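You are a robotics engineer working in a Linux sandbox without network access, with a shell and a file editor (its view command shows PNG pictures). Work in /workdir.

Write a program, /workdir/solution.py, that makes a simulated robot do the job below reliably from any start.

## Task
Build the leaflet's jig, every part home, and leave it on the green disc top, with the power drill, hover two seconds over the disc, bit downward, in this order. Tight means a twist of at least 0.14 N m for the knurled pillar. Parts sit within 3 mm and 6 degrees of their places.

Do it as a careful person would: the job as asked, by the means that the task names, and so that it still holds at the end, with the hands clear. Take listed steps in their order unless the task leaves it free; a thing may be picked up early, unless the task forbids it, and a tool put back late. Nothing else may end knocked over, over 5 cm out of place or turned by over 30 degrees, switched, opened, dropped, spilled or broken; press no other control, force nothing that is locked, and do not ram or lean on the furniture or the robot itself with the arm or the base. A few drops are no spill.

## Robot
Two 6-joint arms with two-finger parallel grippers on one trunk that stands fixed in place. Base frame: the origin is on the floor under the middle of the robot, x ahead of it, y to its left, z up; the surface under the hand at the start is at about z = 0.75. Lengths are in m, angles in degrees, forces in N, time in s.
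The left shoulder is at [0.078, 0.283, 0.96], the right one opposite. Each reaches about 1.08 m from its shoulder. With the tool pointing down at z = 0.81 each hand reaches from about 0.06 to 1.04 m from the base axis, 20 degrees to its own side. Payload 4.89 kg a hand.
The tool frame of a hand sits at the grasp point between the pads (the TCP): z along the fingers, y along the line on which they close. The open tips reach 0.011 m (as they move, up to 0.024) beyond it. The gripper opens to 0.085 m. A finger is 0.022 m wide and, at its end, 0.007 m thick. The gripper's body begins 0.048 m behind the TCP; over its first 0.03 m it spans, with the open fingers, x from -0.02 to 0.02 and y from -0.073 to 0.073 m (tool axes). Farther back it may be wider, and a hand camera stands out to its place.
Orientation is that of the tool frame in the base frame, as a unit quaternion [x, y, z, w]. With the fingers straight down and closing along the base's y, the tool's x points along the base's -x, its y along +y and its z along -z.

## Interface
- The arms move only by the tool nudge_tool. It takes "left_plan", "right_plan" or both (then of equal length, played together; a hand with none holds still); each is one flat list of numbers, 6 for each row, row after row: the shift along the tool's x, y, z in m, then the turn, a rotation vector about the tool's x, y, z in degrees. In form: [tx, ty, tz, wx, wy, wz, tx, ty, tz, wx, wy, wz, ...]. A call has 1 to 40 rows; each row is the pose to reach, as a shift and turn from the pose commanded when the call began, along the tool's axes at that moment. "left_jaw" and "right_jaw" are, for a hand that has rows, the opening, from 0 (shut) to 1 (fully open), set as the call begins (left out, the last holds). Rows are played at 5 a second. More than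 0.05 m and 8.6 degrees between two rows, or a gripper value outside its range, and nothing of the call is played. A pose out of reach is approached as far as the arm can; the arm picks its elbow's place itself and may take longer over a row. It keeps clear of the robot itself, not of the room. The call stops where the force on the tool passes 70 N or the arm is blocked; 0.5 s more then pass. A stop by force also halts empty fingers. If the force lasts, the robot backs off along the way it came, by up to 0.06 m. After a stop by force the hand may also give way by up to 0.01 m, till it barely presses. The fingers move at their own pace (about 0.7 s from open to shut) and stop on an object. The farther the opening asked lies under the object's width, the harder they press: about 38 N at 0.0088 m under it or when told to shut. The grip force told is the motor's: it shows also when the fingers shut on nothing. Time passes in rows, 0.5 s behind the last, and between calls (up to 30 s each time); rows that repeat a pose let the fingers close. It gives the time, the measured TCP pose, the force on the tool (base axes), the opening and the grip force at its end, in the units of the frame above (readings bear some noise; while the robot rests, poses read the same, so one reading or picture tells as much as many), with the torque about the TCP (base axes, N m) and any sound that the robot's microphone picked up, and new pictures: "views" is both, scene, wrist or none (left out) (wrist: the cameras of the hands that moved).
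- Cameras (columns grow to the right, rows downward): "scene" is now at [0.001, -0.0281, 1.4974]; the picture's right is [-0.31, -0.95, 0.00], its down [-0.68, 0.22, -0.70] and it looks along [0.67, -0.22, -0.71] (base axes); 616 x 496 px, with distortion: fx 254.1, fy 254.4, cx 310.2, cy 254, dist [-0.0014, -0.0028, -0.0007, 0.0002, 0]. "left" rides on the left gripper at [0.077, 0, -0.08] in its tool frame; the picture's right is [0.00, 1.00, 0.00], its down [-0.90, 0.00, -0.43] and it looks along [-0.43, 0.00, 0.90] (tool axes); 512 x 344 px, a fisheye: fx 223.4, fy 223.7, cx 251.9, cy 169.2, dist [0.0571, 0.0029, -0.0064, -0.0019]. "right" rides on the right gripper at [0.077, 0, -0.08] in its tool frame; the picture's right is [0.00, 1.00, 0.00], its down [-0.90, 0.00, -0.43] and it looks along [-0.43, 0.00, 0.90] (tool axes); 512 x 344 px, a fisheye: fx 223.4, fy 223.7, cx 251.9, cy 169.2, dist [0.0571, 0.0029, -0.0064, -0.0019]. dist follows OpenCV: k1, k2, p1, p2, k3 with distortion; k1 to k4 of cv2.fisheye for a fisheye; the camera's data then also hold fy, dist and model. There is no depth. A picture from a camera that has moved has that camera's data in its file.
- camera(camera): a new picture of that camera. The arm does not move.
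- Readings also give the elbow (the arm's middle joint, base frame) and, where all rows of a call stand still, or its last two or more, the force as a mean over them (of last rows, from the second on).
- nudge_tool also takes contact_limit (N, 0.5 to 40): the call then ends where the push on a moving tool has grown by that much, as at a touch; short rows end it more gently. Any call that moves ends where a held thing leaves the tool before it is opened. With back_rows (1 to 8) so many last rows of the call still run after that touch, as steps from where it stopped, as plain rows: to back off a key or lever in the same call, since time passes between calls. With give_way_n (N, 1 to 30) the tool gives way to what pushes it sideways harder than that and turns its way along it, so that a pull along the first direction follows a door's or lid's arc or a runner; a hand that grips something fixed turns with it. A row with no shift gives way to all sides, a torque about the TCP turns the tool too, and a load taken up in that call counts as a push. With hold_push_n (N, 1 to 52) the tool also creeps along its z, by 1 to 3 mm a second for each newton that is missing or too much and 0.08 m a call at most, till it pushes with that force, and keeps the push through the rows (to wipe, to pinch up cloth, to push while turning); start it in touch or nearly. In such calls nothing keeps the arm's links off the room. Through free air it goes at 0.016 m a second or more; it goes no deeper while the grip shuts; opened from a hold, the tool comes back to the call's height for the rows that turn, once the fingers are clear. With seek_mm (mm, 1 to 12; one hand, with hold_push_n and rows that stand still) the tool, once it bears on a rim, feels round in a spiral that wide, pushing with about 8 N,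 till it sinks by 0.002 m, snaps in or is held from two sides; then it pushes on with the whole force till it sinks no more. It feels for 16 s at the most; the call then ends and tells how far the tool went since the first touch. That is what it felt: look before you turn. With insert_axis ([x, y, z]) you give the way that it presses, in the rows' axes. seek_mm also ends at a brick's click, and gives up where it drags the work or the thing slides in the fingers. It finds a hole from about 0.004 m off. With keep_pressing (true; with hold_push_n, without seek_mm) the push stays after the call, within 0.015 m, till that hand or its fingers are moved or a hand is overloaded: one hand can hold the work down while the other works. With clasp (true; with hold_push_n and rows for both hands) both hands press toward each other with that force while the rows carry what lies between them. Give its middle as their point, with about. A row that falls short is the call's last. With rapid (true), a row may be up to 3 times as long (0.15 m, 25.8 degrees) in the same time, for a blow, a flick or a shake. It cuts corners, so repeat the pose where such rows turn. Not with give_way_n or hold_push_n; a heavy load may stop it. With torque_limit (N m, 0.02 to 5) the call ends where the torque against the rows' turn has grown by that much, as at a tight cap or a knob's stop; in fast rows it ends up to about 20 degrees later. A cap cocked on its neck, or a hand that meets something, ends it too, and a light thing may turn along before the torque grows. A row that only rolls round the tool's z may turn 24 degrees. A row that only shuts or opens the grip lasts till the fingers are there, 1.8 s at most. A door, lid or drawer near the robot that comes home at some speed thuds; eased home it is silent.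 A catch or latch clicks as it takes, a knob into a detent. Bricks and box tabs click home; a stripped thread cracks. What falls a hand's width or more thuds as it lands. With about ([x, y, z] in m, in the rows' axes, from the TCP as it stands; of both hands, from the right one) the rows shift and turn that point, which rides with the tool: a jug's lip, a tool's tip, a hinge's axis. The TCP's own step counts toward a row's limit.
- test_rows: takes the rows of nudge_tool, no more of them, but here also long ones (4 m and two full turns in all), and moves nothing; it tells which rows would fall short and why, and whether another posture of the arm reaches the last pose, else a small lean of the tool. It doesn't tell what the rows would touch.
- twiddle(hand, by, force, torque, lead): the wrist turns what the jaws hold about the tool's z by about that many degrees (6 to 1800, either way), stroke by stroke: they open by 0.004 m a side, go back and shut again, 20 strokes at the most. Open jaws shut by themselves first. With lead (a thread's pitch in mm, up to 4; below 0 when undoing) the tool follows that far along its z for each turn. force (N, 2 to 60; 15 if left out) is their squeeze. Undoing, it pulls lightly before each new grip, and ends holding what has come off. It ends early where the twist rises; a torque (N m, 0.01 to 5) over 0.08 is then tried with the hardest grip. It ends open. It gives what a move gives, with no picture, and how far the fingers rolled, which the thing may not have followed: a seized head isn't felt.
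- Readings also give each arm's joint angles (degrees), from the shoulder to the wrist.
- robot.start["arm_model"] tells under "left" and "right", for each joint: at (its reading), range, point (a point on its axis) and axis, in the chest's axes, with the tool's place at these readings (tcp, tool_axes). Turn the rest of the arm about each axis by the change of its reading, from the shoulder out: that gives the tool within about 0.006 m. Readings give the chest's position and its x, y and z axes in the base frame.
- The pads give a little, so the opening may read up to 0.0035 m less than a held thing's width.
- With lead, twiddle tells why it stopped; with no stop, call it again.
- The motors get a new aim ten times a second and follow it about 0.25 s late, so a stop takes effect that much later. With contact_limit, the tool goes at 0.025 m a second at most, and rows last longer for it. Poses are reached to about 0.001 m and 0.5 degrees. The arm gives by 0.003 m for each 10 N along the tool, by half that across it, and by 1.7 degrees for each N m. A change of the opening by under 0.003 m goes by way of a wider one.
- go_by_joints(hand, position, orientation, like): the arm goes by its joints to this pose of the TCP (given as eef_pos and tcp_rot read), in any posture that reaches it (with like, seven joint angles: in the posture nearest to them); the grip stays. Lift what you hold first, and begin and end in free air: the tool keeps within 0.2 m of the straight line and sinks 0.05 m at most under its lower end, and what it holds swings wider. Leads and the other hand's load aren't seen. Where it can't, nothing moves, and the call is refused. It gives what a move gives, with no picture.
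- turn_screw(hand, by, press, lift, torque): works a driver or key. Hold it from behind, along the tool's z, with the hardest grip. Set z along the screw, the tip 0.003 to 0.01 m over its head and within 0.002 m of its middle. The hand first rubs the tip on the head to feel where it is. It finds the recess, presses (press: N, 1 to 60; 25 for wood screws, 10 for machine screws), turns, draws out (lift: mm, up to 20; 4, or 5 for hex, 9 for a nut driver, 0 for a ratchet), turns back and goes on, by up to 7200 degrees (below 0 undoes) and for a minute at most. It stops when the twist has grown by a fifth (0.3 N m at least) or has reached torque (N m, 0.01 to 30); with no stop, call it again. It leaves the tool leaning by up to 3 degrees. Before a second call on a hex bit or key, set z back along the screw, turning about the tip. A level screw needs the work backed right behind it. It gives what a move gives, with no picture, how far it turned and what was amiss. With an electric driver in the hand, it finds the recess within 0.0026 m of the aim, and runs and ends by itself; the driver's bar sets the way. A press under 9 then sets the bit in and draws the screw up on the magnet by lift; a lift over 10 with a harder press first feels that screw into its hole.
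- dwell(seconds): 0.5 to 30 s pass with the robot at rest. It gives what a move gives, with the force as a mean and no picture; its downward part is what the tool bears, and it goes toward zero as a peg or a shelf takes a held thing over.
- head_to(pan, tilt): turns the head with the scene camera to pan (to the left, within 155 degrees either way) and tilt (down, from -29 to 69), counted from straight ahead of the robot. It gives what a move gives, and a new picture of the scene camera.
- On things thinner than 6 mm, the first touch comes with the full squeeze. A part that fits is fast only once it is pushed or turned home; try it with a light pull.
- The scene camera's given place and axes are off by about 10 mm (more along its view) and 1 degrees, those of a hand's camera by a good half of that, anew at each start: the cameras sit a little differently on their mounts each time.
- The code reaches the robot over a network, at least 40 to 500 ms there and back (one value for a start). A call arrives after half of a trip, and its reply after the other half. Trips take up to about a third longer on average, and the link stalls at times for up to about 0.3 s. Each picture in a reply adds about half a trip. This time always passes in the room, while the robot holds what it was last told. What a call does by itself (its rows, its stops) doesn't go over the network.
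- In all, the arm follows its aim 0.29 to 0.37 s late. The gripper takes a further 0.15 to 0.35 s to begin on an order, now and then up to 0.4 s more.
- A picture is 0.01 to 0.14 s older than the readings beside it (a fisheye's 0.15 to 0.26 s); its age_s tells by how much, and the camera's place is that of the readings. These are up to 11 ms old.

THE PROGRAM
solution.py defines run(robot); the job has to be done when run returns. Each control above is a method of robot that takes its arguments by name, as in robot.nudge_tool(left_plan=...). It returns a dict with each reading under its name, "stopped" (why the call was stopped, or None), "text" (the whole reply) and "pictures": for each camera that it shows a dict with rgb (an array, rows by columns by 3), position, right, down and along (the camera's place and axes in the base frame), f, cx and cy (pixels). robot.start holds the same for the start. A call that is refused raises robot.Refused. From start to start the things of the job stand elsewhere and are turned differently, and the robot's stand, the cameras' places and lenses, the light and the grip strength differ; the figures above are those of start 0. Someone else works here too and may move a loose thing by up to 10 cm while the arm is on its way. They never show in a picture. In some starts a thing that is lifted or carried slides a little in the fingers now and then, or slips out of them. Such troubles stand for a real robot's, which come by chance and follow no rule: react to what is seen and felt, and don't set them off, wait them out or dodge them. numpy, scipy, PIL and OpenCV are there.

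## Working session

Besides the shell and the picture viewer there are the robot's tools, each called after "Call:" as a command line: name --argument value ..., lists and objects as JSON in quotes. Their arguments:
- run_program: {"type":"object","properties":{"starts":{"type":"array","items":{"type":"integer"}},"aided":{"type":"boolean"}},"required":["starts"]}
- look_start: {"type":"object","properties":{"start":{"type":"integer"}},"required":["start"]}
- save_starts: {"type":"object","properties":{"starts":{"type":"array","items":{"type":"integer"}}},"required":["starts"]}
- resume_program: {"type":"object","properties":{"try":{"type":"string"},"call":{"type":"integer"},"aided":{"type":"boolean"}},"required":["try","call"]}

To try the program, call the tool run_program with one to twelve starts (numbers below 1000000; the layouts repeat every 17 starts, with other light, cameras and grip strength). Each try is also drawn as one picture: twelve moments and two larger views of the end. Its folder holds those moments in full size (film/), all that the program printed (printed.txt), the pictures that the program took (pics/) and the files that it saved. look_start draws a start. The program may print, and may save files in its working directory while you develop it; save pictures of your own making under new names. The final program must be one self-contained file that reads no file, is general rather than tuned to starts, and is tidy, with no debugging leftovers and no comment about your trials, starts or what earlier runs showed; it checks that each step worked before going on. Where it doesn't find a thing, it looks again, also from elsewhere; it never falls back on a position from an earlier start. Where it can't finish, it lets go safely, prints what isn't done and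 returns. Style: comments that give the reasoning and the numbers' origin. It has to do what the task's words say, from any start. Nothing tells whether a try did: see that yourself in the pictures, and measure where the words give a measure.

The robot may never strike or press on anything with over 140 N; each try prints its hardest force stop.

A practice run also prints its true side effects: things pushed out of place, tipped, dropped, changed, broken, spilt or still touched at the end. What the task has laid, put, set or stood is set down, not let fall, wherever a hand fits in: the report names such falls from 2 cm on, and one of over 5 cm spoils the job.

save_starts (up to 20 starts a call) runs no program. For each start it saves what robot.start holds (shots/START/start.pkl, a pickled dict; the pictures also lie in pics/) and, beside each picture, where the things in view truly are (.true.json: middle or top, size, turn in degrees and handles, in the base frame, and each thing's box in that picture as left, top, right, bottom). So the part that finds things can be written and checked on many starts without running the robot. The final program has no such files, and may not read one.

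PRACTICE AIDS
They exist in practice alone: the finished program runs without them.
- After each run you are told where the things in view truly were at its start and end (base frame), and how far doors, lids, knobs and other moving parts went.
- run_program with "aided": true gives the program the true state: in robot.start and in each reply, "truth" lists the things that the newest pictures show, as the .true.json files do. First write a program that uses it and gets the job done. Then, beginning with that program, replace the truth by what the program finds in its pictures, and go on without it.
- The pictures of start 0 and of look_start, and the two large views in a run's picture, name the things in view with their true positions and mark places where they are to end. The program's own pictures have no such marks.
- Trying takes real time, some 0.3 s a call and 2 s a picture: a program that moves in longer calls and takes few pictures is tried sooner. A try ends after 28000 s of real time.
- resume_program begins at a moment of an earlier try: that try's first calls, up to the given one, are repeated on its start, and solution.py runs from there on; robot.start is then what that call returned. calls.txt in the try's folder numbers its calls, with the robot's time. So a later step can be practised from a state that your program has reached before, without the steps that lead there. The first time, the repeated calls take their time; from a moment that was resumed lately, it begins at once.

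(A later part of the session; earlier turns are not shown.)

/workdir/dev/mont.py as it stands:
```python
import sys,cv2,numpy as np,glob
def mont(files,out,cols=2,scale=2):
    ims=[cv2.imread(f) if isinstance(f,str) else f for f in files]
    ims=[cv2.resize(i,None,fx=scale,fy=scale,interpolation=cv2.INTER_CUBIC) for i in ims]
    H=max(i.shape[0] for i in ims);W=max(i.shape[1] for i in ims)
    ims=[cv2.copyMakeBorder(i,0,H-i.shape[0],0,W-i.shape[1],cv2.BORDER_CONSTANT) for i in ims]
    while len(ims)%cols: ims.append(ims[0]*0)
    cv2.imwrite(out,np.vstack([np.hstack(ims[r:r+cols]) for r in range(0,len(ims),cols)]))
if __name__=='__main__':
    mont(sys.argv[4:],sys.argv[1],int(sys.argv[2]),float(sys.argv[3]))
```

```bash
cd /workdir && cat src/40_job.py
```

```text
# ---------------------------------------------------------------- the job

class Job:
    def __init__(self, robot):
        self.robot, self.room = robot, Room()
        self.left, self.right = Hand(robot, "left", self.room), Hand(robot, "right", self.room)
        self.board = self.drill = self.drill_home = None
        self.plates = {}  # plate: pose
        self.fitted = set()  # (part, hole) for what has been let go in its hole

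    def attempt(self, step, *args):
        """Every step begins by looking, so after a mishap it can begin again."""
        for tries_left in range(3, -1, -1):
            try:
                return step(*args)
            except Trouble as why:
                print(f"{step.__name__.replace('_', ' ')}: {why}")
                if not tries_left:
                    raise
                self.withdraw()

    def withdraw(self):
        for hand in (self.left, self.right):
            if hand.gap([hand.now], hand.width) < 0.015:
                hand.go(backed(hand.now, 0.045) if hand.thing is None else raised(hand.now, 0.03), step=0.02)

    def park(self, hand):
        goal = np.array([0.42, 0.52 * hand.outward, 1.2]), DOWN
        if np.linalg.norm(goal[0] - hand.place) > 0.05:
            hand.travel(goal)

    def note(self, plate, pose):
        self.plates[plate] = pose
        built = plate is BASE and self.fitted
        self.room.things[plate.name] = pose, JIG_SHAPE if built else PLATE_SHAPE[plate]

    def note_drill(self, pose):
        self.drill = pose
        self.room.things["drill"] = pose, DRILL_SHAPE

    # ------------------------------------------------------------ finding things

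    def survey(self):
        # Till the drill is found, the hands stay above its height everywhere over the table.
        self.room.things = {"unseen": (Pose(np.array([0.9, 0.0, TABLE_Z]), 0), (((0, 0, 0), (0.5, 1.0, 0.25), 0),))}
        first = [View(picture) for picture in self.robot.start["pictures"].values()]
        self.find_disc(first)
        near = self.find_plates(first)
        self.park(self.left)
        right = [self.right.look_at(near, (0.36, 0.42, 0.5, 0.6), (bearing(near - self.right.root) + off,), (15, 30, 40))
                 for off in (-35, 35)]
        self.park(self.right)
        # The loose parts lie before the board and beside it; the drill stands behind it, toward the disc.
        views = [self.left.look_at(near + (-0.11, y, 0), (0.37, 0.42), (0,)) for y in (0.08, -0.08, -0.22)]
        views += [self.left.look_at(near + (0.19, -0.18, 0.12), (0.36, 0.42, 0.5), (yaw,), (20, 35), sight=25)
                  for yaw in (-10, -50)]
        views = [view for view in views if view]
        self.calibrate(self.left, views)
        self.board = spot_board(views, self.plates[BRIDGE].place)
        if self.board is None:
            raise Trouble("the board is not in sight")
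        self.room.things["board"] = self.board, BOARD_SHAPE
        self.balance(self.left, views)
        self.note_drill(spot_drill(views, TABLE_Z) or self.search_drill(near + (0.19, -0.18, 0)))
        del self.room.things["unseen"]
        self.find_loose(views[:3])
        # Near pictures with the wrist rolled either way tell the camera's shift from its tilt.
        views += [self.left.look_at(self.plates[BRIDGE].place, (0.17, 0.21, 0.27, 0.36), yaws, (0,), (0.0, 0.05))
                  for yaws in ((-85, -60), (45, 25))]
        self.calibrate(self.left, [view for view in views if view])
        right = [view for view in right if view]
        self.calibrate(self.right, right, known=True)
        self.balance(self.right, right)

    def find_disc(self, first):
        for target in (spot_disc(first)[0], (0.7, -0.45, DISC_Z), (0.7, -0.15, DISC_Z), (0.55, -0.7, DISC_Z)):
            views = [self.right.look_at(np.array(target), (0.34, 0.42, 0.5), (yaw,), sight=25) for yaw in (-20, 20)]
            if all(views):
                middle, share = spot_disc(views)
                if share > 0.2:
                    self.room.disc = middle
                    return
        raise Trouble("the disc is not in sight")

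    def find_plates(self, first):
        """A rough place between the two plates, from the first pictures or else from a sweep of the left hand."""
        sweep = (self.left.look_at(np.array([x, y, BOARD_Z]), (0.42, 0.5), (0,))
                 for x, y in ((0.7, 0.25), (0.7, 0.0), (0.6, 0.5), (0.9, 0.2)))
        for view in filter(None, itertools.chain(first, sweep)):
            poses = [spot_plate(view, plate, BOARD_Z + plate.thick) for plate in (BASE, BRIDGE)]
            if all(poses) and apart(poses[0].place, poses[1].place) < 0.2:
                return (poses[0].place + poses[1].place) / 2
        raise Trouble("the jig's plates are not in sight")

    def calibrate(self, hand, views, known=False):
        """Finds how the hand's camera really sits: only then do the plates' edges agree in all its pictures."""
        poses = self.plates or {plate: next(filter(None, (spot_plate(v, plate, BOARD_Z + plate.thick) for v in views)), None)
                                for plate in (BASE, BRIDGE)}
        if not (views and all(poses.values())):
            raise Trouble("the jig's plates are not in sight")
        poses, mount, share = fit_plates(views, poses, hand.mount, known)
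        if share < 0.25:
            self.plates = {}
            raise Trouble(f"the {hand.side} camera's pictures of the plates don't agree")
        hand.mount = mount
        for plate, pose in poses.items():
            self.note(plate, Pose(pose.place, wrap(pose.yaw + 90, 180) - 90))

    def balance(self, hand, views):
        hand.balance = white_balance(views[1 % len(views)], self.board)
        for view in views:
            view.balance = hand.balance

    def find_loose(self, views):
        """Notes the loose pillars and bushes, the likeliest first. Each gets a near look before it is gripped."""
        for part in (PILLAR, BUSH):
            for name in self.loose(part):
                del self.room.things[name]
            found = [place for place, _ in spot_parts(views, part, self.board.place + (-0.05, -0.04, 0), (0.22, 0.32))
                     if self.room.gap(np.array([[*place, 0]]), ("board", "table")) > 0.004]
            for n, place in enumerate(found[:3]):
                self.room.things[f"{part.name} {n + 1}"] = Pose(at(place, TABLE_Z + 0.005), 0), PART_SHAPE

    def loose(self, part):
        return [name for name in self.room.things if name.startswith(part.name)]

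    def locate(self, hand, plate, yaws, sides=(0.0, 0.06, -0.06)):
        """Looks at a plate from near by; if it isn't there, from farther off and other sides."""
        for distances, off in (((0.17, 0.21, 0.27, 0.36), 0), ((0.3, 0.38, 0.45), 40), ((0.38, 0.45), -30)) * 2:
            guess = self.plates[plate]
            view = hand.look_at(guess.place, distances, [yaw + off for yaw in yaws], sides=sides)
            pose = view and match_plate(view, plate, guess)
            if pose:
                self.note(plate, pose)
                if apart(pose.place, guess.place) < 0.03:
                    return pose
        raise Trouble(f"the {plate.name} is not in sight")

    def confirm(self, hand, plate):
        """A last picture from just over a plate, as someone may have moved it meanwhile."""
        poses, _, share = fit_plates([hand.look()], {plate: self.plates[plate]})
        if share < 0.1 or apart(poses[plate].place, self.plates[plate].place) > 0.004:
            raise Trouble(f"the {plate.name} is no longer where it was")

    def search_drill(self, near, hand=None, floor=TABLE_Z, facing=-25):
        """Pictures from both sides of the bit show both marks; more are taken till they do."""
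        hand, views = hand or self.left, []
        for off, distances in ((22, (0.3, 0.36, 0.44)), (-22, (0.3, 0.36, 0.44)), (-50, (0.33, 0.42, 0.5)),
                               (45, (0.33, 0.42, 0.5)), (0, (0.45, 0.55)), (-80, (0.4, 0.5))):
            views += filter(None, [hand.look_at(at(near, floor + 0.16), distances, (facing + off,), (20, 35), sight=25)])
            pose = spot_drill(views, floor)
            if pose:
                return pose
        raise Trouble("the drill is not in sight")

    # ------------------------------------------------------------ building the jig

    def take_part(self, part):
        hand = self.left
        for sweep in ((-0.1, 0.0), (-0.1, -0.15), (0.05, 0.0), None):
            for name in self.loose(part):
                grip = self.approach_part(part, name)
                if grip:
                    foot = Pose(grip[0] - UP * grip_height(part), 0)
                    hand.grasp(grip, name, 2 * part.steps[1][2], balls_of(foot, PART_SHAPE))
                    hand.go(raised(grip, 0.05), step=0.02)
                    return
                del self.room.things[name]
            if sweep:
                middle = self.board.place + (*sweep, 0)
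                self.find_loose([view for view in (hand.look_at(middle + (0, y, 0), (0.27, 0.33, 0.4), (0, -30))
                                                   for y in (0.1, -0.1)) if view])
        raise Trouble(f"no {part.name} is in sight")

    def approach_part(self, part, name):
        """Brings the open fingers over a loose part. Returns the grip, or None if no such part stands there."""
        hand, near, opening = self.left, self.room.things[name][0].place, 0.046
        feet = (TABLE_Z, BOARD_Z - part.steps[0][1], BOARD_Z)  # on the table, in a hole of the board, on the board

        def room_for(yaw):
            grip = near + UP * (grip_height(part) - 0.005), tool(yaw)
            skip = (name, "board" if on_board(self.board, near) else "table")
            return min(hand.gap([raised(grip, 0.05), grip], opening, skip), 0.015)

        yaw = max((0, -30, 30, -60, 60, -90, 90), key=room_for)
        # Straight from above, the height doesn't matter; the second, slanting look then tells it.
        above = hand.look_at(near + UP * 0.02, (0.18, 0.23, 0.3, 0.37), (yaw,), (0,), sight=0)
        foot, score = fit_part([above], part, near, feet[:1], 0.018) if above else (None, 0)
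        if score < 0.25:
            return None
        hand.travel((at(foot, TABLE_Z + grip_height(part) + 0.055), tool(yaw)), opening)
        foot, score = fit_part([above, hand.look()], part, foot, feet, 0.005)
        if score < 0.25:
            return None
        grip = foot + UP * grip_height(part), tool(yaw)
        hand.go(raised(grip, 0.03), step=0.02)
        return grip

    def take_plate(self, hand, plate, style, name=None):
        """Grips a plate across its middle and lifts it clear."""
        pose = self.plates[plate]
        grip = plate_grip(plate, pose, pose.yaw + style[0], style[1])
        hand.travel(backed(grip, 0.05), plate.width + 0.022)
        self.confirm(hand, name or plate)
        hand.go(backed(grip, 0.03), step=0.02)
        hand.grasp(grip, plate.name, plate.width, balls_of(*self.room.things[plate.name]))
        hand.go(raised(grip, 0.025), step=0.015)

    def make_room(self):
        hand = self.left
        site = plan_site(hand, self.plates[BASE], self.board)
        if apart(site.place, self.plates[BASE].place) < 0.005:
            return
        if hand.thing is None:
            style = plan_plate_grip(hand, BASE, self.locate(hand, BASE, (-90, -45, 0)))
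            if style is None:
                raise Trouble("there is no room to grip the base")
            self.take_plate(hand, BASE, style)
        hand.set_down(plate_grip(BASE, site, site.yaw + 180 * (hand.axes[:, 0] @ heading(site.yaw) > 0)), 4)
        hand.let_go()
        self.note(BASE, site)
        hand.go(raised(hand.now, 0.045))

    def enter(self, goal, plate, push):
        """Lowers what the hand holds onto the jig. `goal` has it on the rim. Returns how deep it went in."""
        hand = self.left
        hand.travel(raised(goal, 0.055))
        self.confirm(hand, plate)
        hand.go(raised(goal, 0.007), step=0.015)
        if not hand.feel(-UP * 0.028, 4):
            raise Trouble(f"the {hand.thing} met nothing")
        if goal[0][2] - hand.place[2] < 0.003:
            hand.rest(rows=4, hold_push_n=push, seek_mm=4)
        return goal[0][2] - hand.place[2]

    def sits(self, part, hole, deep):
        """Looks at a part in its hole. Returns its foot, or None if none stands there."""
        view = self.left.look_at(hole + UP * 0.01, (0.15, 0.19, 0.25, 0.33), (0, -30, -60, -90), (0,), sight=25)
        if view:
            feet = hole[2] - deep + np.arange(-0.002, 0.0121, 0.001)
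            foot, score = fit_part([view], part, hole, feet, 0.0016)
            if score > 0.25:
                return foot
        return None

    def fit_pillar(self, index):
        hand, stub = self.left, PILLAR.steps[0][1]
        if hand.thing is None and (PILLAR, index) not in self.fitted:
            self.take_part(PILLAR)
        hole = hole_of(BASE, self.locate(hand, BASE, (0, -30, -60)), index)
        gap, yaw = plan_strokes(hand, hole)
        if gap < 0.005:
            raise Trouble("the wrist has no room to turn the pillar")
        # The tips then stay 0.0035 over the base, and the pads cover the knurl from the thread's start to its seat.
        grip = hole + UP * (grip_height(PILLAR) - stub + 0.0015), tool(yaw)
        if hand.thing is None:
            hand.travel(raised(grip, 0.05), 0.04)
            hand.go(raised(grip, 0.03), step=0.02)
            hand.feel(-UP * 0.03, 6)
        else:
            if not 0.003 < self.enter((hole + UP * grip_height(PILLAR), tool(yaw)), BASE, 6) < 0.009:
                raise Trouble("the pillar did not find its hole")
            self.fitted.add((PILLAR, index))
            self.note(BASE, self.plates[BASE])
            hand.let_go(0.012)
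            hand.go((at(hand.place, grip[0][2]), hand.axes), step=0.01)
        try:
            self.screw(hand.now)
        finally:
            hand.rest(0.04)
            hand.go(raised(hand.now, 0.045), step=0.02)

    def stroke(self, by, opening, shift, per_row=24, **options):
        """Sets the fingers, shifts along the tool, then rolls the wrist."""
        n = int(np.ceil(abs(by) / per_row))
        rows = [(0, 0, 0, 0, 0, 0)] * 2 + [(0, 0, shift, 0, 0, by * i / n) for i in range(n + 1)]
        return self.left.play(rows, opening, **options)

    def screw(self, grip):
        """Runs the pillar down, then tightens it. Pressing on it keeps the loose base from turning along.

        The thread takes four turns. The arm gives 0.3 mm a newton, so 0.0015 presses with 5 N.
        """
        hand = self.left
        for _ in range(14):
            seated = self.stroke(STROKE, 0.0, 0.0015, torque_limit=0.1)
            if not hand.holds(2 * PILLAR.steps[1][2]):
                raise Trouble("the pillar is not between the fingers")
            if not seated:
                self.stroke(-STROKE, 0.036, -0.0015)
                continue
            hand.rest(0.036)
            hand.go(grip, swing=8.5)
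            # 0.14 N m is asked for; the rest is for the sensor's noise. A weak grip slips just under the limit.
            if self.stroke(45, 0.0, 0.003, 2.5, torque_limit=0.2) or hand.twist > 0.17:
                return
            self.stroke(-45, 0.036, -0.003)
        raise Trouble("the pillar does not come tight")

    def fit_bridge(self):
        hand = self.left
        if hand.thing is None:
            style = plan_plate_grip(hand, BRIDGE, self.locate(hand, BRIDGE, (-90, -45, 0)))
            if style is None:
                raise Trouble("there is no room to grip the bridge")
            self.take_plate(hand, BRIDGE, style)
            hand.go(raised(hand.now, 0.04))
        base = self.locate(hand, BASE, (self.plates[BASE].yaw,), (0.07, -0.07))
        seat = Pose(base.place + UP * BRIDGE_UP, base.yaw)
        pins = PILLAR.steps[2][1] - PILLAR.steps[2][0]
        goal = plate_grip(BRIDGE, seat, base.yaw)
        self.enter(raised(goal, pins), BASE, 8)
        hand.rest(rows=5, hold_push_n=10)
        if hand.place[2] - goal[0][2] > 0.002:
            raise Trouble("the bridge does not go down over the pins")
        hand.let_go()
        self.note(BRIDGE, seat)
        hand.go(raised(hand.now, 0.045), step=0.02)

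    def fit_bush(self, index):
        hand, shank = self.left, BUSH.steps[0][1]
        if hand.thing is None:
            self.take_part(BUSH)
        bridge = self.locate(hand, BRIDGE, (self.plates[BRIDGE].yaw, -45, 0))
        goal = hole_of(BRIDGE, bridge, index) + UP * grip_height(BUSH), tool(bridge.yaw)
        hand.heard = ""
        if self.enter(goal, BRIDGE, 8) < 0.003:
            raise Trouble("the bush did not find its hole")
        hand.rest(rows=5, hold_push_n=14)
        depth = goal[0][2] - hand.place[2]
        # The fingers open before the hand rises: even a light pull unclicks the bush.
        hand.let_go(0.012)
        self.fitted.add((BUSH, index))
        hand.go(raised(hand.now, 0.045), step=0.02)
        if "snap" not in hand.heard and depth < shank - 0.001:
            raise Trouble("the bush did not click in")

    # ------------------------------------------------------------ to the disc

    def locate_jig(self, hand, yaws):
        """The bridge hides most of the base, so it stands for the whole jig."""
        bridge = self.locate(hand, BRIDGE, yaws)
        self.note(BASE, Pose(bridge.place - UP * BRIDGE_UP, bridge.yaw))
        return self.plates[BASE]

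    def take_jig(self, hand, leans):
        yaw = self.plates[BRIDGE].yaw
        yaws = sorted((yaw, yaw + 180), key=lambda y: abs(wrap(y + 20 * hand.outward)))[:1] + [-20 * hand.outward]
        style = plan_plate_grip(hand, BASE, self.locate_jig(hand, yaws), leans)
        if style is None:
            raise Trouble("there is no room to grip the jig")
        self.take_plate(hand, BASE, style, BRIDGE)
        del self.room.things["bridge"]
        self.jig_style = style

    def put_jig(self, hand, pose):
        goal = plate_grip(BASE, pose, pose.yaw + self.jig_style[0], self.jig_style[1])
        hand.travel(raised(goal, 0.025), step=0.03, swing=6.0)
        hand.set_down(goal, 5)
        hand.let_go()
        self.note(BASE, pose)
        self.note(BRIDGE, Pose(pose.place + UP * BRIDGE_UP, pose.yaw))
        hand.go(backed(hand.now, 0.05), step=0.02)

    def hand_over_jig(self):
        for name in self.loose(PILLAR) + self.loose(BUSH):
            del self.room.things[name]
        if self.left.thing is None:
            self.take_jig(self.left, (0,))
        pose = plan_handover(self.left, self.right, self.plates[BASE], self.board)
        if pose is None:
            raise Trouble("there is no place for the jig that both hands reach")
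        self.put_jig(self.left, pose)
        self.park(self.left)

    def jig_to_disc(self):
        hand, disc = self.right, self.room.disc
        if hand.thing is None:
            self.take_jig(hand, (0, 10, 20))
        # 0.085 to the right of the middle, the jig is well on the top and 0.05 clear of the hovering bit.
        along = bearing(disc - hand.root)
        self.put_jig(hand, Pose(disc + 0.085 * heading(along - 90) + UP * BASE.thick, along - self.jig_style[0]))
        self.locate_jig(hand, (along, along + 40))

    # ------------------------------------------------------------ the drill

    def locate_drill(self, hand):
        self.note_drill(self.search_drill(self.drill.place, hand, self.drill.place[2], self.drill.yaw + 180))
        return self.drill

    def take_drill(self, hand, grip, before, width):
        hand.travel(before, OPENING)
        hand.look()
        hand.go((grip[0] + (before[0] - grip[0]) * 0.5, grip[1]), step=0.02)
        hand.grasp(grip, "drill", width, balls_of(self.drill, DRILL_SHAPE))

    def lift_drill(self, hand, goal):
        hand.go(goal, step=0.006)
        hand.rest()
        if hand.force[2] > -12:  # it weighs 17 N
            raise Trouble("the drill stayed behind")

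    def carry_drill(self, end):
        plan = plan_carry((self.left, self.right), self.drill, end)
        if plan:
            self.park(self.right if plan[0] is self.left else self.left)
            plan = plan_carry(plan[:1], self.locate_drill(plan[0]), end)
        if plan is None:
            raise Trouble("the drill is out of reach")
        hand, style = plan
        grip, way = head_grip(self.drill, *style), carrying(self.drill, end, style)
        self.take_drill(hand, grip, raised(backed(grip, 0.03), 0.05), HEAD_WIDTH)
        self.lift_drill(hand, way[0])
        hand.go(*way[1:], step=0.02, swing=4.0)
        hand.set_down(head_grip(end, *style), 16)
        hand.let_go(OPENING)
        self.note_drill(end)
        hand.go(raised(backed(hand.now, 0.03), 0.05), step=0.02)

    def fetch_drill(self):
        self.drill_home = self.drill
        stand = plan_stand(self.left, self.right, self.drill, self.board)
        if stand is None:
            raise Trouble("there is no place for the drill that the right hand reaches")
        self.carry_drill(stand)

    def hover(self):
        hand = self.right
        self.locate_drill(self.left)
        self.park(self.left)
        _, side, way = plan_hover(hand, self.drill)
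        if way is None:
            raise Trouble("the right hand can't take the drill")
        grip = handle_grip(self.drill, side)
        self.take_drill(hand, grip, backed(grip, 0.08), HANDLE_DEPTH)
        self.lift_drill(hand, way[0])
        hand.go(*way[1:3], step=0.03, swing=5.0)
        hand.go(way[3], step=0.015)
        hand.read(self.robot.dwell(seconds=3))
        hand.look()
        hand.go(*way[2::-1], step=0.03, swing=5.0)
        hand.set_down(grip, 16)
        hand.let_go(OPENING)
        self.note_drill(self.drill)
        hand.go(backed(hand.now, 0.08), step=0.02)

    def return_drill(self):
        self.carry_drill(self.drill_home)

    def steps(self):
        return [(self.survey,), (self.make_room,), (self.fit_pillar, 0), (self.fit_pillar, 3), (self.fit_bridge,),
                (self.fit_bush, 1), (self.fit_bush, 2), (self.hand_over_jig,), (self.jig_to_disc,),
                (self.fetch_drill,), (self.hover,), (self.return_drill,)]


def run(robot):
    job = Job(robot)
    steps = job.steps()
    try:
        while steps:
            job.attempt(*steps[0])
            steps.pop(0)
    except Trouble:
        print("Not done:", ", ".join(step[0].__name__.replace("_", " ") for step in steps))
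    job.park(job.left)
    job.park(job.right)
```

```bash
cd /workdir && ls runs/ dev/ && cat dev/state.py dev/ex7.py dev/p8.py dev/lg.sh dev/ev.sh dev/vw.py dev/plan3.py
```

```text
dev/:
cam0.py
data.py
ev.sh
ex1.py
ex2.py
ex3.py
ex4.py
ex5.py
ex6.py
ex7.py
extra.py
inhand.py
layouts.py
lg.sh
lib0.py
lib1.py
mont.py
mounts.pkl
p1.py
p2.py
p3.py
p4.py
p5.py
p6.py
p7.py
p8.py
plan1.py
plan2.py
plan3.py
resume.py
state.py
vw.py
wrap.py

runs/:
002_start1
003_start0
004_start1
005_start6
006_start1
007_start1
008_start17
008_start19
008_start20
008_start22
008_start23
008_start25
009_start1
010_start1
011_start1
012_start0
012_start1
012_start6
013_start2
013_start3
013_start4
013_start5
013_start6
013_start7
014_start7
015_start2
016_start10
016_start11
016_start8
016_start9
exec(open('/workdir/dev/vw.py').read().split("if __name__")[0])
exec(compile(open('/workdir/src/40_job.py').read(),'40_job','exec'))
def state(run,i):
    d=glob.glob(f'/workdir/runs/{run}*')[0]; S=pickle.load(open(d+'/states.pkl','rb'))
    name,a,t,calls,job,room,hands=S[i]
    J=Job.__new__(Job); J.room=Room(); vars(J.room).update(eval(room)); vars(J).update(eval(job))
    for side,h in zip(('left','right'),hands):
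        H=Hand.__new__(Hand); vars(H).update(eval(h)); H.room=J.room; setattr(J,side,H)
    return J
def _run(robot):
    job = Job(robot); h = job.left
    job.attempt(job.survey)
    rng = np.random.default_rng(int(abs(robot.start['left_eef_pos'][0]) * 1e4))
    b = job.board
    for n, part in enumerate((BUSH, PILLAR, BUSH, PILLAR)):
        try:
            job.take_part(part)
            spot = [within(b, (-0.06, 0.07, 0)), within(b, (-0.065, -0.02, 0)), at(within(b, (-0.16, 0.0, 0)), TABLE_Z), at(within(b, (-0.07, -0.19, 0)), TABLE_Z)][(n + rng.integers(2) * 0) % 4]
            lean = rng.choice([50, 60]); yaw = rng.uniform(-80, 50)
            axes = tool(yaw, lean) @ turn('z', 180)
            if h.posture(spot, axes)[1] is None: axes = tool(yaw, 40)
            goal = spot + UP * rng.uniform(0.03, 0.05) - axes[:, 2] * 0.02, axes
            h.travel(raised(goal, 0.05)); h.go(goal); h.let_go(); h.go(raised(h.now, 0.06))
        except Trouble as e:
            print(e); h.let_go(); job.withdraw()
    for y in (0.1, -0.05, -0.2):
        h.look_at(b.place + (-0.1, y, 0), (0.27, 0.33, 0.4), (0, -30))
    found = {}
    for v in _VIEWS[-3:]:
        for t in v['truth']:
            if t['name'] in ('knurled pillar', 'drill bush'): found[tuple(t['centre'])] = t
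    for c in found:
        c = np.array(c)
        h.look_at(c, (0.16, 0.2, 0.27), (0,), (0,), sight=0)
        h.look_at(c, (0.16, 0.2, 0.27), (-45,), (0,), sight=30)
        h.look_at(c, (0.16, 0.2, 0.27), (45,), (0,), sight=30)
exec(open('/workdir/dev/vw.py').read().split("if __name__")[0])
from multiprocessing import Pool
cv2.setNumThreads(1)
cases=[]
for s in (8,9,10,11):
    V,L=views(f'016_start{s}'); k=len(L)-12
    for j in range(4):
        tr=[t for t in L[k+3*j]['truth'] if t['name'] in('knurled pillar','drill bush')]
        v=V[k+3*j]; t=min(tr,key=lambda t:np.linalg.norm(v.project(t['centre'])-[252,70]))
        cases.append((V[k+3*j:k+3*j+3],PILLAR if 'pillar' in t['name'] else BUSH,t))
def f(i):
    vs,part,t=cases[i]; t0=time.time(); vs=[vs[j] for j in USE]
    lie,sc=fit_part(vs,part,resting(part,np.array(t['centre'])+OFF,(TABLE_Z,BOARD_Z)),.015)
    c=lie.middle+lie.axis*(part.steps[-1][1]/2-part.middle)
    ims=[]
    for v in vs:
        p=v.project(lie.middle).astype(int); im=cv2.resize(cv2.copyMakeBorder(bgr(v),50,50,50,50,0)[p[1]+14:p[1]+86,p[0]+14:p[0]+86],None,fx=3,fy=3,interpolation=cv2.INTER_CUBIC)
        for q in v.project(lie.middle+part_edges(part,lie.axis,unit(v.place-lie.middle))[0]): cv2.circle(im,tuple(((q-p+36.5)*3).astype(int).tolist()),1,(0,0,255),-1)
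        ims.append(im)
    return f"{part.name:6} true {t['tilt']:3} fit {np.degrees(np.arccos(lie.axis[2])):4.0f} err {np.round((c-t['centre'])*1000,1)} {np.round(sc,2)} {time.time()-t0:.1f}s",ims
USE=eval(sys.argv[1]) if len(sys.argv)>1 else (0,1,2)
OFF=eval(sys.argv[2]) if len(sys.argv)>2 else (.005,-.006,0)
R=Pool(os.cpu_count()).map(f,range(len(cases)))
print('\n'.join(r[0] for r in R)); mont([i for r in R for i in r[1]],'/workdir/pics/m.png',9 if len(USE)==3 else 8,0.75)
#!/bin/bash
# lg.sh RUN FROM_PATTERN N : compact view of a log
f=$(ls -d /workdir/runs/$1*|head -1)/log.txt
awk -v p="$2" 'index($0,p){s=1} s' $f | sed -E 's#[a-z_]+/([a-z_]+/[a-z_]+ n=)#\1#; s#[a-z_]+/([a-z_]+/[a-z_]+ n=)#\1#; s#[a-z_]+/([a-z_]+/[a-z_]+ n=)#\1#; s/, /,/g; s/contact_limit/cl/; s/torque_limit/tl/; s/hold_push_n/push/' | grep -v '^      view' | head -${3:-40} | cut -c1-${4:-230}
#!/bin/bash
# ev.sh RUN PATTERN BEFORE AFTER [nth]: log lines round a message
f=$(ls -d /workdir/runs/$1*|head -1)/log.txt
n=$(grep -n -- "$2" $f | sed -n "${5:-1}p" | cut -d: -f1)
sed -n "$((n>$3?n-$3:1)),$((n+$4))p" $f | sed -E 's#[a-z_]+/([a-z_]+/[a-z_]+ n=)#\1#; s#[a-z_]+/([a-z_]+/[a-z_]+ n=)#\1#; s#[a-z_]+/([a-z_]+/[a-z_]+ n=)#\1#; s/, /,/g; s/contact_limit/cl/; s/torque_limit/tl/; s/hold_push_n/push/; s/^ +//; s/(view [0-9]+) .*/\1/; s/stopped in row/row/; s/ \((left|right) hand\)//; s/the force on the tool changed by as much as was asked.*/touch/; s/; the commanded.*//' | cut -c1-${W:-190}
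exec(open('/workdir/dev/data.py').read())
def views(run):
    d=glob.glob(f'/workdir/runs/{run}*')[0]; L=pickle.load(open(d+'/views.pkl','rb'))
    return [View(l['pic'],l['mount'],l['balance'],l['width']) for l in L],L
def bgr(v): return v.raw[...,::-1].astype(np.uint8)
if __name__=='__main__' and len(sys.argv)>2:
    V,L=views(sys.argv[1]); idx=[int(a) for a in sys.argv[4:]]
    mont([bgr(V[i]) for i in idx],'/workdir/pics/m.png',int(sys.argv[2]),float(sys.argv[3]))
exec(open('/workdir/dev/data.py').read())
from layouts import layout
st=pickle.load(open('/workdir/shots/0/start.pkl','rb'))
room=Room(); La,Ra=Arm(st,'left',room),Arm(st,'right',room)
for i in range(17):
    T=layout(i); b=np.array(T['jig base'][0]['centre']); D=T['power drill'][0]
    room.disc=at(T['round green disc'][0]['centre'],DISC_Z); d=Pose(at(D['centre'],TABLE_Z),D['yaw'])
    board=Pose(at(b+[-0.075,0,0],BOARD_Z),0); base=Pose(at(b,0.784),-90)
    room.things={'board':(board,BOARD_SHAPE),'drill':(d,DRILL_SHAPE),'base':(base,PLATE_SHAPE[BASE]),'bridge':(Pose(at(b+[-0.083,0,0],0.782),-90),PLATE_SHAPE[BRIDGE])}
    t0=time.time(); s=plan_site(La,base,board)
    f=lambda p:[(round(g,3),y) for g,y in (plan_strokes(La,hole_of(BASE,p,k)) for k in (0,3))]
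    h=plan_handover(La,Ra,s,board) if plan_plate_grip(La,BASE,s) else None
    print(i,f(base),(s.place-base.place)[:2].round(3),f(s)[1],'grip',plan_plate_grip(La,BASE,base),'br',plan_plate_grip(La,BRIDGE,Pose(at(s.place,0.811),-90)),'direct',plan_plate_grip(Ra,BASE,s,(0,10,20)),'hand',h and ((h.place-board.place)[:2].round(2).tolist(),round(h.yaw),plan_plate_grip(Ra,BASE,h,(0,10,20))),round(time.time()-t0,1))
```

```bash
cd /workdir && ls runs/013_start6 runs/013_start5 | head -40; cat dev/data.py dev/layouts.py dev/plan2.py; cat runs/013_start5/printed.txt | head -30; ls shots | head -40
```

```text
runs/013_start5:
calls.txt
film
film.png
log.txt
pics
printed.txt
solution.py
states.pkl
views.pkl

runs/013_start6:
calls.txt
film
film.png
log.txt
pics
printed.txt
solution.py
states.pkl
views.pkl
import sys,pickle,glob,time,os
sys.path.insert(0,'/workdir/dev')
for f in sorted(glob.glob('/workdir/src/[0-3]*.py')): exec(compile(open(f).read(),f,'exec'))
from mont import mont
np.set_printoptions(precision=4,suppress=True,linewidth=160)
def load(run):
    L=pickle.load(open(run+'/log.pkl','rb'))
    T={}
    for l in L:
        for t in l[4] or []:
            if 'centre' in t: T.setdefault(t['name'],{})[tuple(t['centre'])]=t
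    T={k:list(v.values()) for k,v in T.items()}
    V=[(l[0],View(l[2],width=l[3][l[1]+'_width'] if l[1]!='scene' else 0.085)) for l in L]
    return V,T,L
def calib(V,T,tags=('survey','plates','low'),verbose=False):
    vs=[v for t,v in V if t in tags]
    poses={}
    for p in (BASE,BRIDGE):
        for v in vs[1:]:
            q=spot_plate(v,p,BOARD_Z+p.thick)
            if q: poses[p]=q; break
    t0=time.time(); poses,mount,share=fit_plates(vs,poses,np.zeros(6))
    if verbose: print(mount,round(share,2),[(np.round((poses[p].place-T['jig '+p.name][0]['centre']-UP*p.thick/2)*1000,2),round(wrap(poses[p].yaw-90,180),2)) for p in poses],round(time.time()-t0,1))
    for t,v in V:
        if t not in('disc','scene'): v.correct(mount); v._free=None
    return poses,mount
import json,glob,numpy as np
def layout(i):
    T={}
    for f in sorted(glob.glob(f'/workdir/shots/{i}/pics/*.true.json')):
        for t in json.load(open(f))['things']:
            T.setdefault(t['name'],{})[tuple(t.get('centre',t.get('top')))]=t
    return {k:list(v.values()) for k,v in T.items()}
if __name__=='__main__':
  for i in range(17):
    T=layout(i); g=lambda n:T.get(n,[{'centre':[0,0],'yaw':0}])[0]
    print(i,'base',g('jig base')['centre'][:2],'drill',g('power drill')['centre'][:2],g('power drill')['yaw'],'disc',g('round green disc')['centre'][:2],'P',[t['centre'][:2] for t in T.get('knurled pillar',[])],'B',[t['centre'][:2] for t in T.get('drill bush',[])])
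exec(open('/workdir/dev/data.py').read())
from layouts import layout
st=pickle.load(open('/workdir/shots/0/start.pkl','rb'))
room=Room(); La,Ra=Arm(st,'left',room),Arm(st,'right',room)
for i in range(17):
    T=layout(i); b=np.array(T['jig base'][0]['centre']); D=T['power drill'][0]
    room.disc=at(T['round green disc'][0]['centre'],DISC_Z); d=Pose(at(D['centre'],TABLE_Z),D['yaw'])
    board=Pose(at(b+[-0.075,0,0],BOARD_Z),0)
    room.things={'board':(board,BOARD_SHAPE)}
    t0=time.time(); s=plan_stand(La,Ra,d,board)
    if s is None: print(i,'none'); continue
    a,style=plan_carry((La,Ra),d,s); h=plan_hover(Ra,s)
    print(i,(s.place-board.place)[:2].round(3),round(s.yaw),a.side,style,'hover gap %.3f side %d'%h[:2],'direct %.3f'%plan_hover(Ra,d)[0],'links %.3f'%room.gap(Ra.posture(*handle_grip(s,h[1]))[1]),[round(Ra.posture(*g)[0]) for g in h[2]],round(time.time()-t0,1))
make room: the base slipped out of the fingers
make room: the base slipped out of the fingers
fit pillar: the fingers missed the pillar 2
fit pillar: the fingers missed the pillar 1
fit pillar: the fingers missed the pillar 1
fit pillar: the pillar 1 slipped out of the fingers
Not done: fit pillar, fit bridge, fit bush, fit bush, hand over jig, jig to disc, fetch drill, hover, return drill
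Traceback (most recent call last):
  File "solution.py", line 1391, in run
    try: _run(_Counting(robot))
         ~~~~^^^^^^^^^^^^^^^^^^
  File "solution.py", line 1314, in run
    job.park(job.left)
    ~~~~~~~~^^^^^^^^^^
  File "solution.py", line 879, in park
    hand.travel(goal)
    ~~~~~~~~~~~^^^^^^
  File "solution.py", line 641, in travel
    self.go(*way, opening=opening, **pace)
    ~~~~~~~^^^^^^^^^^^^^^^^^^^^^^^^^^^^^^^
  File "solution.py", line 624, in go
    raise Trouble(f"the {self.side} hand was stopped: {stopped}")
<run_path>.Trouble: the left hand was stopped: stopped in row 1 (left hand): the held thing left the tool; the commanded pose is now the measured one
0
1
10
11
12
13
14
15
16
2
3
4
5
6
7
8
9
```

View /workdir/start0/pics/000_scene.png

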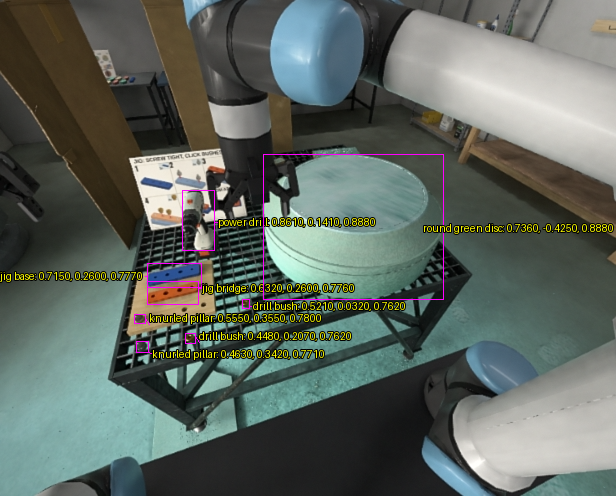

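```bash
cd /workdir && python3 dev/layouts.py | cut -c1-230; W=170 dev/ev.sh 013_start5 "slipped" 6 8 1
```

```text
0 base [0.715, 0.26] drill [0.861, 0.141] 173.0 disc [0.736, -0.425] P [[0.555, 0.355], [0.463, 0.342]] B [[0.521, 0.032], [0.448, 0.207]]
1 base [0.815, 0.26] drill [0.978, 0.063] 176.0 disc [0.823, -0.344] P [[0.542, 0.134], [0.538, 0.374]] B [[0.544, 0.301], [0.655, 0.165]]
2 base [0.815, 0.21] drill [1.003, 0.042] 157.0 disc [0.824, -0.497] P [[0.655, 0.305], [0.588, 0.068]] B [[0.558, 0.302], [0.655, 0.115]]
3 base [0.765, 0.26] drill [0.851, 0.038] 151.0 disc [0.755, -0.404] P [[0.526, 0.236], [0.505, 0.09]] B [[0.605, 0.225], [0.516, 0.313]]
4 base [0.815, 0.11] drill [0.968, -0.051] 165.0 disc [0.812, -0.526] P [[0.616, -0.095], [0.536, 0.203]] B [[0.585, 0.076], [0.655, 0.015]]
5 base [0.865, 0.21] drill [1.03, -0.005] 148.0 disc [0.878, -0.462] P [[0.596, 0.313], [0.705, 0.245]] B [[0.636, 0.18], [0.71, 0.033]]
6 base [0.715, 0.26] drill [0.806, 0.046] 164.0 disc [0.713, -0.388] P [[0.554, 0.035], [0.469, 0.288]] B [[0.477, 0.119], [0.555, 0.165]]
7 base [0.765, 0.21] drill [0.988, 0.011] -164.0 disc [0.754, -0.417] P [[0.53, 0.329], [0.605, 0.245]] B [[0.641, 0.039], [0.494, 0.125]]
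8 base [0.815, 0.16] drill [1.02, -0.025] 150.0 disc [0.836, -0.462] P [[0.655, 0.255], [0.552, 0.145]] B [[0.543, 0.099], [0.578, -0.082]]
9 base [0.765, 0.26] drill [0.956, 0.083] -164.0 disc [0.775, -0.36] P [[0.605, 0.355], [0.605, 0.295]] B [[0.546, 0.061], [0.505, 0.187]]
10 base [0.765, 0.26] drill [0.951, 0.043] 161.0 disc [0.764, -0.382] P [[0.514, 0.24], [0.605, 0.295]] B [[0.529, 0.07], [0.505, 0.356]]
11 base [0.765, 0.26] drill [0.918, 0.062] 176.0 disc [0.757, -0.433] P [[0.489, 0.335], [0.511, 0.402]] B [[0.527, 0.142], [0.5, 0.193]]
12 base [0.765, 0.21] drill [0.934, 0.031] -176.0 disc [0.769, -0.463] P [[0.503, 0.338], [0.501, 0.27]] B [[0.605, 0.175], [0.526, 0.155]]
13 base [0.765, 0.31] drill [0.976, 0.104] 147.0 disc [0.766, -0.35] P [[0.605, 0.405], [0.524, 0.328]] B [[0.565, 0.117], [0.523, 0.28]]
14 base [0.815, 0.26] drill [0.856, 0.017] 147.0 disc [0.832, -0.414] P [[0.655, 0.355], [0.655, 0.295]] B [[0.573, 0.27], [0.581, 0.127]]
15 base [0.765, 0.21] drill [0.866, -0.059] 177.0 disc [0.757, -0.474] P [[0.503, 0.287], [0.605, 0.245]] B [[0.533, 0.223], [0.501, -0.046]]
16 base [0.715, 0.26] drill [0.925, 0.015] 174.0 disc [0.731, -0.406] P [[0.457, 0.247], [0.555, 0.295]] B [[0.458, 0.086], [0.446, 0.295]]
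fit_plates [('base','[0.8642,0.2113,0.784] -90.1')]  share 0.79
53.3 l take_plate/go n=3  p=[0.8637,0.2112,0.8216] yaw=-90.2 lean=0.2 F=[-0.3,1.1,-0.2] T=[-0.05,0.02,-0.02] w=0.0766 g=0.2 
56.4 l feel/go n=12 {'cl': 6} p=[0.864,0.2121,0.7916] yaw=-90.2 lean=0.2 F=[0.7,0.0,0.4] T=[-0.04,0.0,-0.02] w=0.0766 g=0.1 
59.0 l grasp/rest n=3 0.0 p=[0.8646,0.2124,0.7918] yaw=-90.2 lean=0.3 F=[-0.3,0.2,1.5] T=[-0.14,-0.16,-0.06] w=0.054 g=33.8 
60.3 l take_plate/go n=3  p=[0.8645,0.2099,0.8155] yaw=-90.2 lean=0.5 F=[-0.3,-0.2,-2.3] T=[0.03,-0.05,0.01] w=0.054 g=33.4 
63.4 l set_down/go n=5  p=[0.8649,0.2582,0.8078] yaw=-90.2 lean=0.1 F=[-0.7,0.1,0.9] T=[-0.03,0.0,-0.03] w=0.0 g=27.5 ['row 5: the held thing left the tool
!!!! make room: the base slipped out of the fingers
64.9 l withdraw/go n=4  p=[0.8656,0.2585,0.8523] yaw=-90.2 lean=0.1 F=[0.4,0.7,0.0] T=[0.02,0.02,-0.02] w=0.0 g=27.3 
77.0 l travel/go n=13  p=[0.9114,0.2108,0.8716] yaw=-0.2 lean=0.3 F=[-0.2,-0.3,0.4] T=[0.01,0.02,-0.05] w=0.0 g=27.3 
view 13
TRUE jig base [0.865,0.251,0.777] yaw -90.0 tilt 0
fit_plates [('base','[0.8648,0.2088,0.784] -90.3')]  share 0.42
fit_plates [('base','[0.865,0.2526,0.784] 89.7')]  share 0.88
79.7 l travel/go n=8  p=[0.8807,0.2328,0.9988] yaw=-49.9 lean=0.4 F=[0.1,-0.5,0.0] T=[-0.01,0.03,0.02] w=0.0 g=27.9 
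view 14
```

```bash
cd /workdir && grep -h "TRUE" runs/013_start5/log.txt | cut -c1-120; echo; grep -h "====" runs/013_start6/log.txt; cat runs/01[2-6]*/printed.txt | grep -v "^ \|Trace" | sort | uniq -c | cut -c1-150
```

```text
        TRUE jig base [0.865, 0.21, 0.777] yaw -90.0 tilt 0
        TRUE jig bridge [0.782, 0.21, 0.776] yaw -90.0 tilt 0
        TRUE knurled pillar [0.596, 0.313, 0.771] yaw 152.0 tilt 0
        TRUE drill bush [0.636, 0.18, 0.762] yaw -162.0 tilt 0
        TRUE knurled pillar [0.705, 0.245, 0.78] yaw 0.0 tilt 0
        TRUE drill bush [0.71, 0.033, 0.762] yaw 155.0 tilt 0
        TRUE power drill [1.03, -0.005, 0.888] yaw 148.0 tilt 180
        TRUE jig board [0.79, 0.21, 0.76] yaw -90.0 tilt 0
        TRUE drill battery [1.015, 0.005, 0.776] yaw 148.0 tilt 180
        TRUE jig base [0.865, 0.251, 0.777] yaw -90.0 tilt 0
        TRUE jig base [0.864, 0.251, 0.777] yaw -90.0 tilt 0
        TRUE knurled pillar [0.912, 0.253, 0.853] yaw 0.0 tilt 0
        TRUE jig board [0.79, 0.211, 0.76] yaw -90.0 tilt 0
        TRUE knurled pillar [0.864, 0.315, 0.859] yaw 30.0 tilt 0
        TRUE jig base [0.862, 0.253, 0.777] yaw -90.0 tilt 0
        TRUE jig bridge [0.784, 0.212, 0.776] yaw -90.0 tilt 0
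        TRUE knurled pillar [0.596, 0.313, 0.771] yaw 152.0 tilt 0
        TRUE knurled pillar [0.862, 0.315, 0.794] yaw 40.0 tilt 0
        TRUE jig board [0.792, 0.212, 0.76] yaw -90.0 tilt 0
        TRUE knurled pillar [0.581, 0.245, 0.763] yaw 162.0 tilt 90
        TRUE knurled pillar [0.583, 0.244, 0.762] yaw -180.0 tilt 90
        TRUE knurled pillar [0.583, 0.248, 0.762] yaw 180.0 tilt 90
        TRUE knurled pillar [0.862, 0.315, 0.794] yaw 40.0 tilt 0

==== survey () t=0.0
==== make_room () t=39.7
==== fit_pillar (0,) t=39.7
==== fit_pillar (3,) t=133.3
==== fit_bridge () t=233.9
==== fit_bush (1,) t=259.8
==== fit_bush (2,) t=293.4
==== hand_over_jig () t=333.7
==== jig_to_disc () t=356.9
==== fetch_drill () t=396.7
==== hover () t=429.5
==== return_drill () t=487.1
      2 <run_path>.Trouble: the left hand has no clear way
      1 <run_path>.Trouble: the left hand was stopped: stopped in row 1 (left hand): the held thing left the tool; the commanded pose is now the measu
      2 Not done: fetch drill, hover, return drill
      2 Not done: fit bridge, fit bush, fit bush, hand over jig, jig to disc, fetch drill, hover, return drill
      3 Not done: fit pillar, fit bridge, fit bush, fit bush, hand over jig, jig to disc, fetch drill, hover, return drill
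      1 Not done: jig to disc, fetch drill, hover, return drill
      2 fetch drill: the drill is out of reach
      1 fetch drill: the drill slipped out of the fingers
      6 fetch drill: there is no place for the drill that the right hand reaches
      8 fit bridge: the base is no longer where it was
      2 fit bridge: the bridge does not go down over the pins
      1 fit bridge: the bridge is no longer where it was
      2 fit pillar: the base is not in sight
      1 fit pillar: the fingers met something on the way to the pillar 1
      3 fit pillar: the fingers missed the pillar 1
      1 fit pillar: the fingers missed the pillar 2
      3 fit pillar: the left hand has no clear way
      1 fit pillar: the pillar 1 slipped out of the fingers
      1 fit pillar: the pillar 2 slipped out of the fingers
      2 fit pillar: the pillar did not find its hole
      4 jig to disc: the right hand has no clear way
      2 make room: the base slipped out of the fingers
      1 the bush 2 slipped out of the fingers
      2 the fingers met something on the way to the pillar 1
      1 the left hand has no clear way
      1 the pillar 2 slipped out of the fingers
```

```bash
cd /workdir && W=150 dev/ev.sh 013_start5 "slipped" 9 2 2; echo; W=150 dev/ev.sh 013_start5 "slipped" 7 1 3; echo; W=150 dev/ev.sh 012_start0 "slipped" 7 1 1; echo;  W=150 dev/ev.sh 016_start11 "slipped" 5 1 1; cat runs/016_*/printed.txt | head
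```

```text
fit_plates [('base','[0.8646,0.2527,0.784] -90.2')]  share 0.88
fit_plates [('base','[0.8646,0.2527,0.784] 89.8')]  share 0.88
82.1 l travel/go n=7 0.076 p=[0.8638,0.2525,0.8425] yaw=-90.2 lean=0.3 F=[0.6,0.5,-0.3] T=[0.02,-0.02,0.0] w=0.0761 g=0.0 
view 15
fit_plates [('base','[0.8647,0.2525,0.784] -90.3')]  share 0.78
83.6 l take_plate/go n=3  p=[0.864,0.2536,0.8211] yaw=-90.2 lean=0.2 F=[-0.1,-0.2,-1.4] T=[0.01,-0.01,0.0] w=0.0761 g=0.1 
86.5 l feel/go n=11 {'cl': 6} p=[0.865,0.2525,0.791] yaw=-90.2 lean=0.1 F=[-0.3,0.2,0.1] T=[-0.04,0.01,0.01] w=0.0761 g=0.0 
88.9 l grasp/rest n=3 0.0 p=[0.8651,0.2525,0.7911] yaw=-90.2 lean=0.2 F=[-0.3,0.1,0.4] T=[-0.23,-0.07,-0.01] w=0.0541 g=33.6 
91.0 l take_plate/go n=3  p=[0.8648,0.2527,0.8158] yaw=-90.2 lean=0.2 F=[-0.1,0.2,-0.7] T=[0.01,-0.04,0.01] w=0.0 g=27.3 ['row 3: the held thing left 
!!!! make room: the base slipped out of the fingers
==== fit_pillar (0,) t=91.0
95.0 l travel/go n=13  p=[0.7819,0.2471,0.8747] yaw=0.1 lean=0.3 F=[0.3,-0.2,-1.0] T=[0.02,0.02,0.02] w=0.0 g=27.1 

250.8 l travel/go n=3 0.046 p=[0.5827,0.2533,0.842] yaw=-0.2 lean=0.2 F=[-0.6,-0.4,-0.6] T=[-0.03,0.0,0.01] w=0.0463 g=0.0 
view 30
fit_part [0.5787,0.257,0.75] 0.53
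252.5 l approach_part/go n=3  p=[0.5786,0.2564,0.8174] yaw=0.3 lean=0.3 F=[0.5,0.2,1.3] T=[-0.02,0.02,0.0] w=0.0463 g=0.0 
255.7 l feel/go n=12 {'cl': 6} p=[0.5785,0.2566,0.7876] yaw=0.3 lean=0.3 F=[0.5,0.0,0.7] T=[-0.02,0.0,-0.02] w=0.0462 g=0.6 
257.6 l grasp/rest n=3 0.0 p=[0.5788,0.2568,0.7895] yaw=0.5 lean=0.6 F=[-0.2,0.8,3.4] T=[0.06,-0.04,0.01] w=0.0271 g=33.7 
259.1 l take_part/go n=4  p=[0.5788,0.2571,0.8345] yaw=-0.1 lean=0.4 F=[-0.5,-0.3,0.0] T=[0.0,0.01,0.01] w=0.0002 g=27.7 
!!!! fit pillar: the pillar 1 slipped out of the fingers
!!!! Not done: fit pillar,fit bridge,fit bush,fit bush,hand over jig,jig to disc,fetch drill,hover,return drill

view 18
fit_part [0.5543,0.354,0.759] 0.59
182.6 l approach_part/go n=2  p=[0.5546,0.3543,0.8263] yaw=0.1 lean=0.1 F=[0.4,-0.4,0.3] T=[-0.01,0.01,-0.01] w=0.0455 g=0.0 
185.8 l feel/go n=12 {'cl': 6} p=[0.5538,0.3541,0.7962] yaw=0.1 lean=0.1 F=[-0.3,0.2,1.1] T=[-0.02,-0.02,0.01] w=0.0455 g=0.0 
187.7 l grasp/rest n=3 0.0 p=[0.5538,0.3541,0.7963] yaw=0.1 lean=0.1 F=[0.2,-0.0,0.0] T=[-0.04,0.02,0.0] w=0.0247 g=37.9 
189.3 l take_part/go n=4  p=[0.5537,0.3532,0.8455] yaw=0.1 lean=0.1 F=[-0.7,0.4,-0.1] T=[0.04,0.0,0.02] w=0.0247 g=38.1 
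192.4 l travel/go n=11  p=[0.7458,0.3175,0.936] yaw=-0.5 lean=0.3 F=[-2.0,-1.6,1.7] T=[0.11,-0.17,-0.02] w=0.0 g=19.4 ['heard: thud','row 10: the held
!!!! fit pillar: the pillar 2 slipped out of the fingers
194.5 l travel/go n=6  p=[0.5712,0.3615,0.9523] yaw=0.2 lean=0.3 F=[0.0,-0.3,0.1] T=[-0.02,0.0,0.02] w=0.0 g=19.2 

fit_part [0.5276,0.1407,0.75] 0.76
116.3 l approach_part/go n=3  p=[0.5273,0.141,0.8178] yaw=-90.2 lean=0.1 F=[0.1,-0.1,0.2] T=[0.0,0.0,-0.02] w=0.0458 g=0.1 
119.7 l feel/go n=11 {'cl': 6} p=[0.5277,0.1407,0.7876] yaw=-90.2 lean=0.1 F=[-0.4,0.3,0.0] T=[-0.01,0.02,-0.04] w=0.0458 g=0.1 
121.9 l grasp/rest n=3 0.0 p=[0.5277,0.1407,0.7877] yaw=-90.2 lean=0.1 F=[-0.2,-0.1,0.2] T=[0.01,-0.03,0.0] w=0.0235 g=26.3 
123.8 l take_part/go n=4  p=[0.5276,0.1407,0.838] yaw=-90.2 lean=0.1 F=[-0.4,-1.0,-1.0] T=[0.0,0.0,0.0] w=0.0 g=20.9 
!!!! the bush 2 slipped out of the fingers
126.3 l let_go/rest n=3 0.016 p=[0.5276,0.1407,0.838] yaw=-90.2 lean=0.1 F=[-0.1,-0.1,0.1] T=[-0.01,0.01,0.0] w=0.0159 g=0.0 
the fingers met something on the way to the pillar 1
the left hand has no clear way
the bush 2 slipped out of the fingers
the pillar 2 slipped out of the fingers
the fingers met something on the way to the pillar 1
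```

```bash
cd /workdir && grep "view .*\(take_drill\|hover\)" runs/013_start6/log.txt; grep -h "seek" runs/01[2-5]*/log.txt | sed -E "s/.*(\[.*)$/\1/" | cut -c1-210 | sort | uniq -c | sort -rn | head -12
```

```text
      view 41 fetch_drill/carry_drill/take_drill
      view 42 hover/locate_drill/search_drill/look_at
      view 43 hover/locate_drill/search_drill/look_at
      view 44 hover/take_drill
      view 45 hover
      view 48 return_drill/carry_drill/take_drill
      1 [0.0022, -0.0025, -0.0059]', 'stopped in row 4 (left hand): it sank and bears again, or is held from two sides; the commanded pose is now the measured one']
      1 [0.0015, 0.0007, -0.001]']
      1 [0.0014, -0.0001, -0.0144]', 'stopped in row 4 (left hand): it sank and bears again, or is held from two sides; the commanded pose is now the measured one']
      1 [0.0013, 0.0019, -0.006]', 'stopped in row 4 (left hand): it sank and bears again, or is held from two sides; the commanded pose is now the measured one']
      1 [0.0012, 0.0016, -0.0059]', 'stopped in row 4 (left hand): it sank and bears again, or is held from two sides; the commanded pose is now the measured one']
      1 [0.001, 0.0007, -0.0062]', 'stopped in row 4 (left hand): it sank and bears again, or is held from two sides; the commanded pose is now the measured one']
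      1 [0.0005, 0.0028, -0.006]', 'stopped in row 4 (left hand): it sank and bears again, or is held from two sides; the commanded pose is now the measured one']
      1 [0.0005, 0.0005, -0.0003]']
      1 [0.0003, 0.0025, -0.0119]', 'heard: snap', 'stopped in row 4 (left hand): it sank and bears again, or is held from two sides; the commanded pose is now the measured one']
      1 [0.0002, 0.002, -0.006]', 'stopped in row 4 (left hand): it sank and bears again, or is held from two sides; the commanded pose is now the measured one']
      1 [0.0002, 0.0002, -0.0053]', 'stopped in row 4 (left hand): it sank and bears again, or is held from two sides; the commanded pose is now the measured one']
      1 [0.0002, 0.0001, -0.0054]', 'stopped in row 4 (left hand): it sank and bears again, or is held from two sides; the commanded pose is now the measured one']
```

```bash
cd /workdir && python3 dev/vw.py 013_start6 2 0.9 41 44 45 48; grep -h "seek" runs/01[2-5]*/log.txt | grep -v "sank and" | sed -E "s/.*(g=[0-9.]+)/\1/" | cut -c1-260
```

```text
g=22.1 ['the left tool went since the first touch: [0.0015, 0.0007, -0.001]']
g=21.5 ['the left tool went since the first touch: [0.0005, 0.0005, -0.0003]']
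g=33.9 ['the left tool went since the first touch: [-0.0011, 0.0014, -0.0009]']
```

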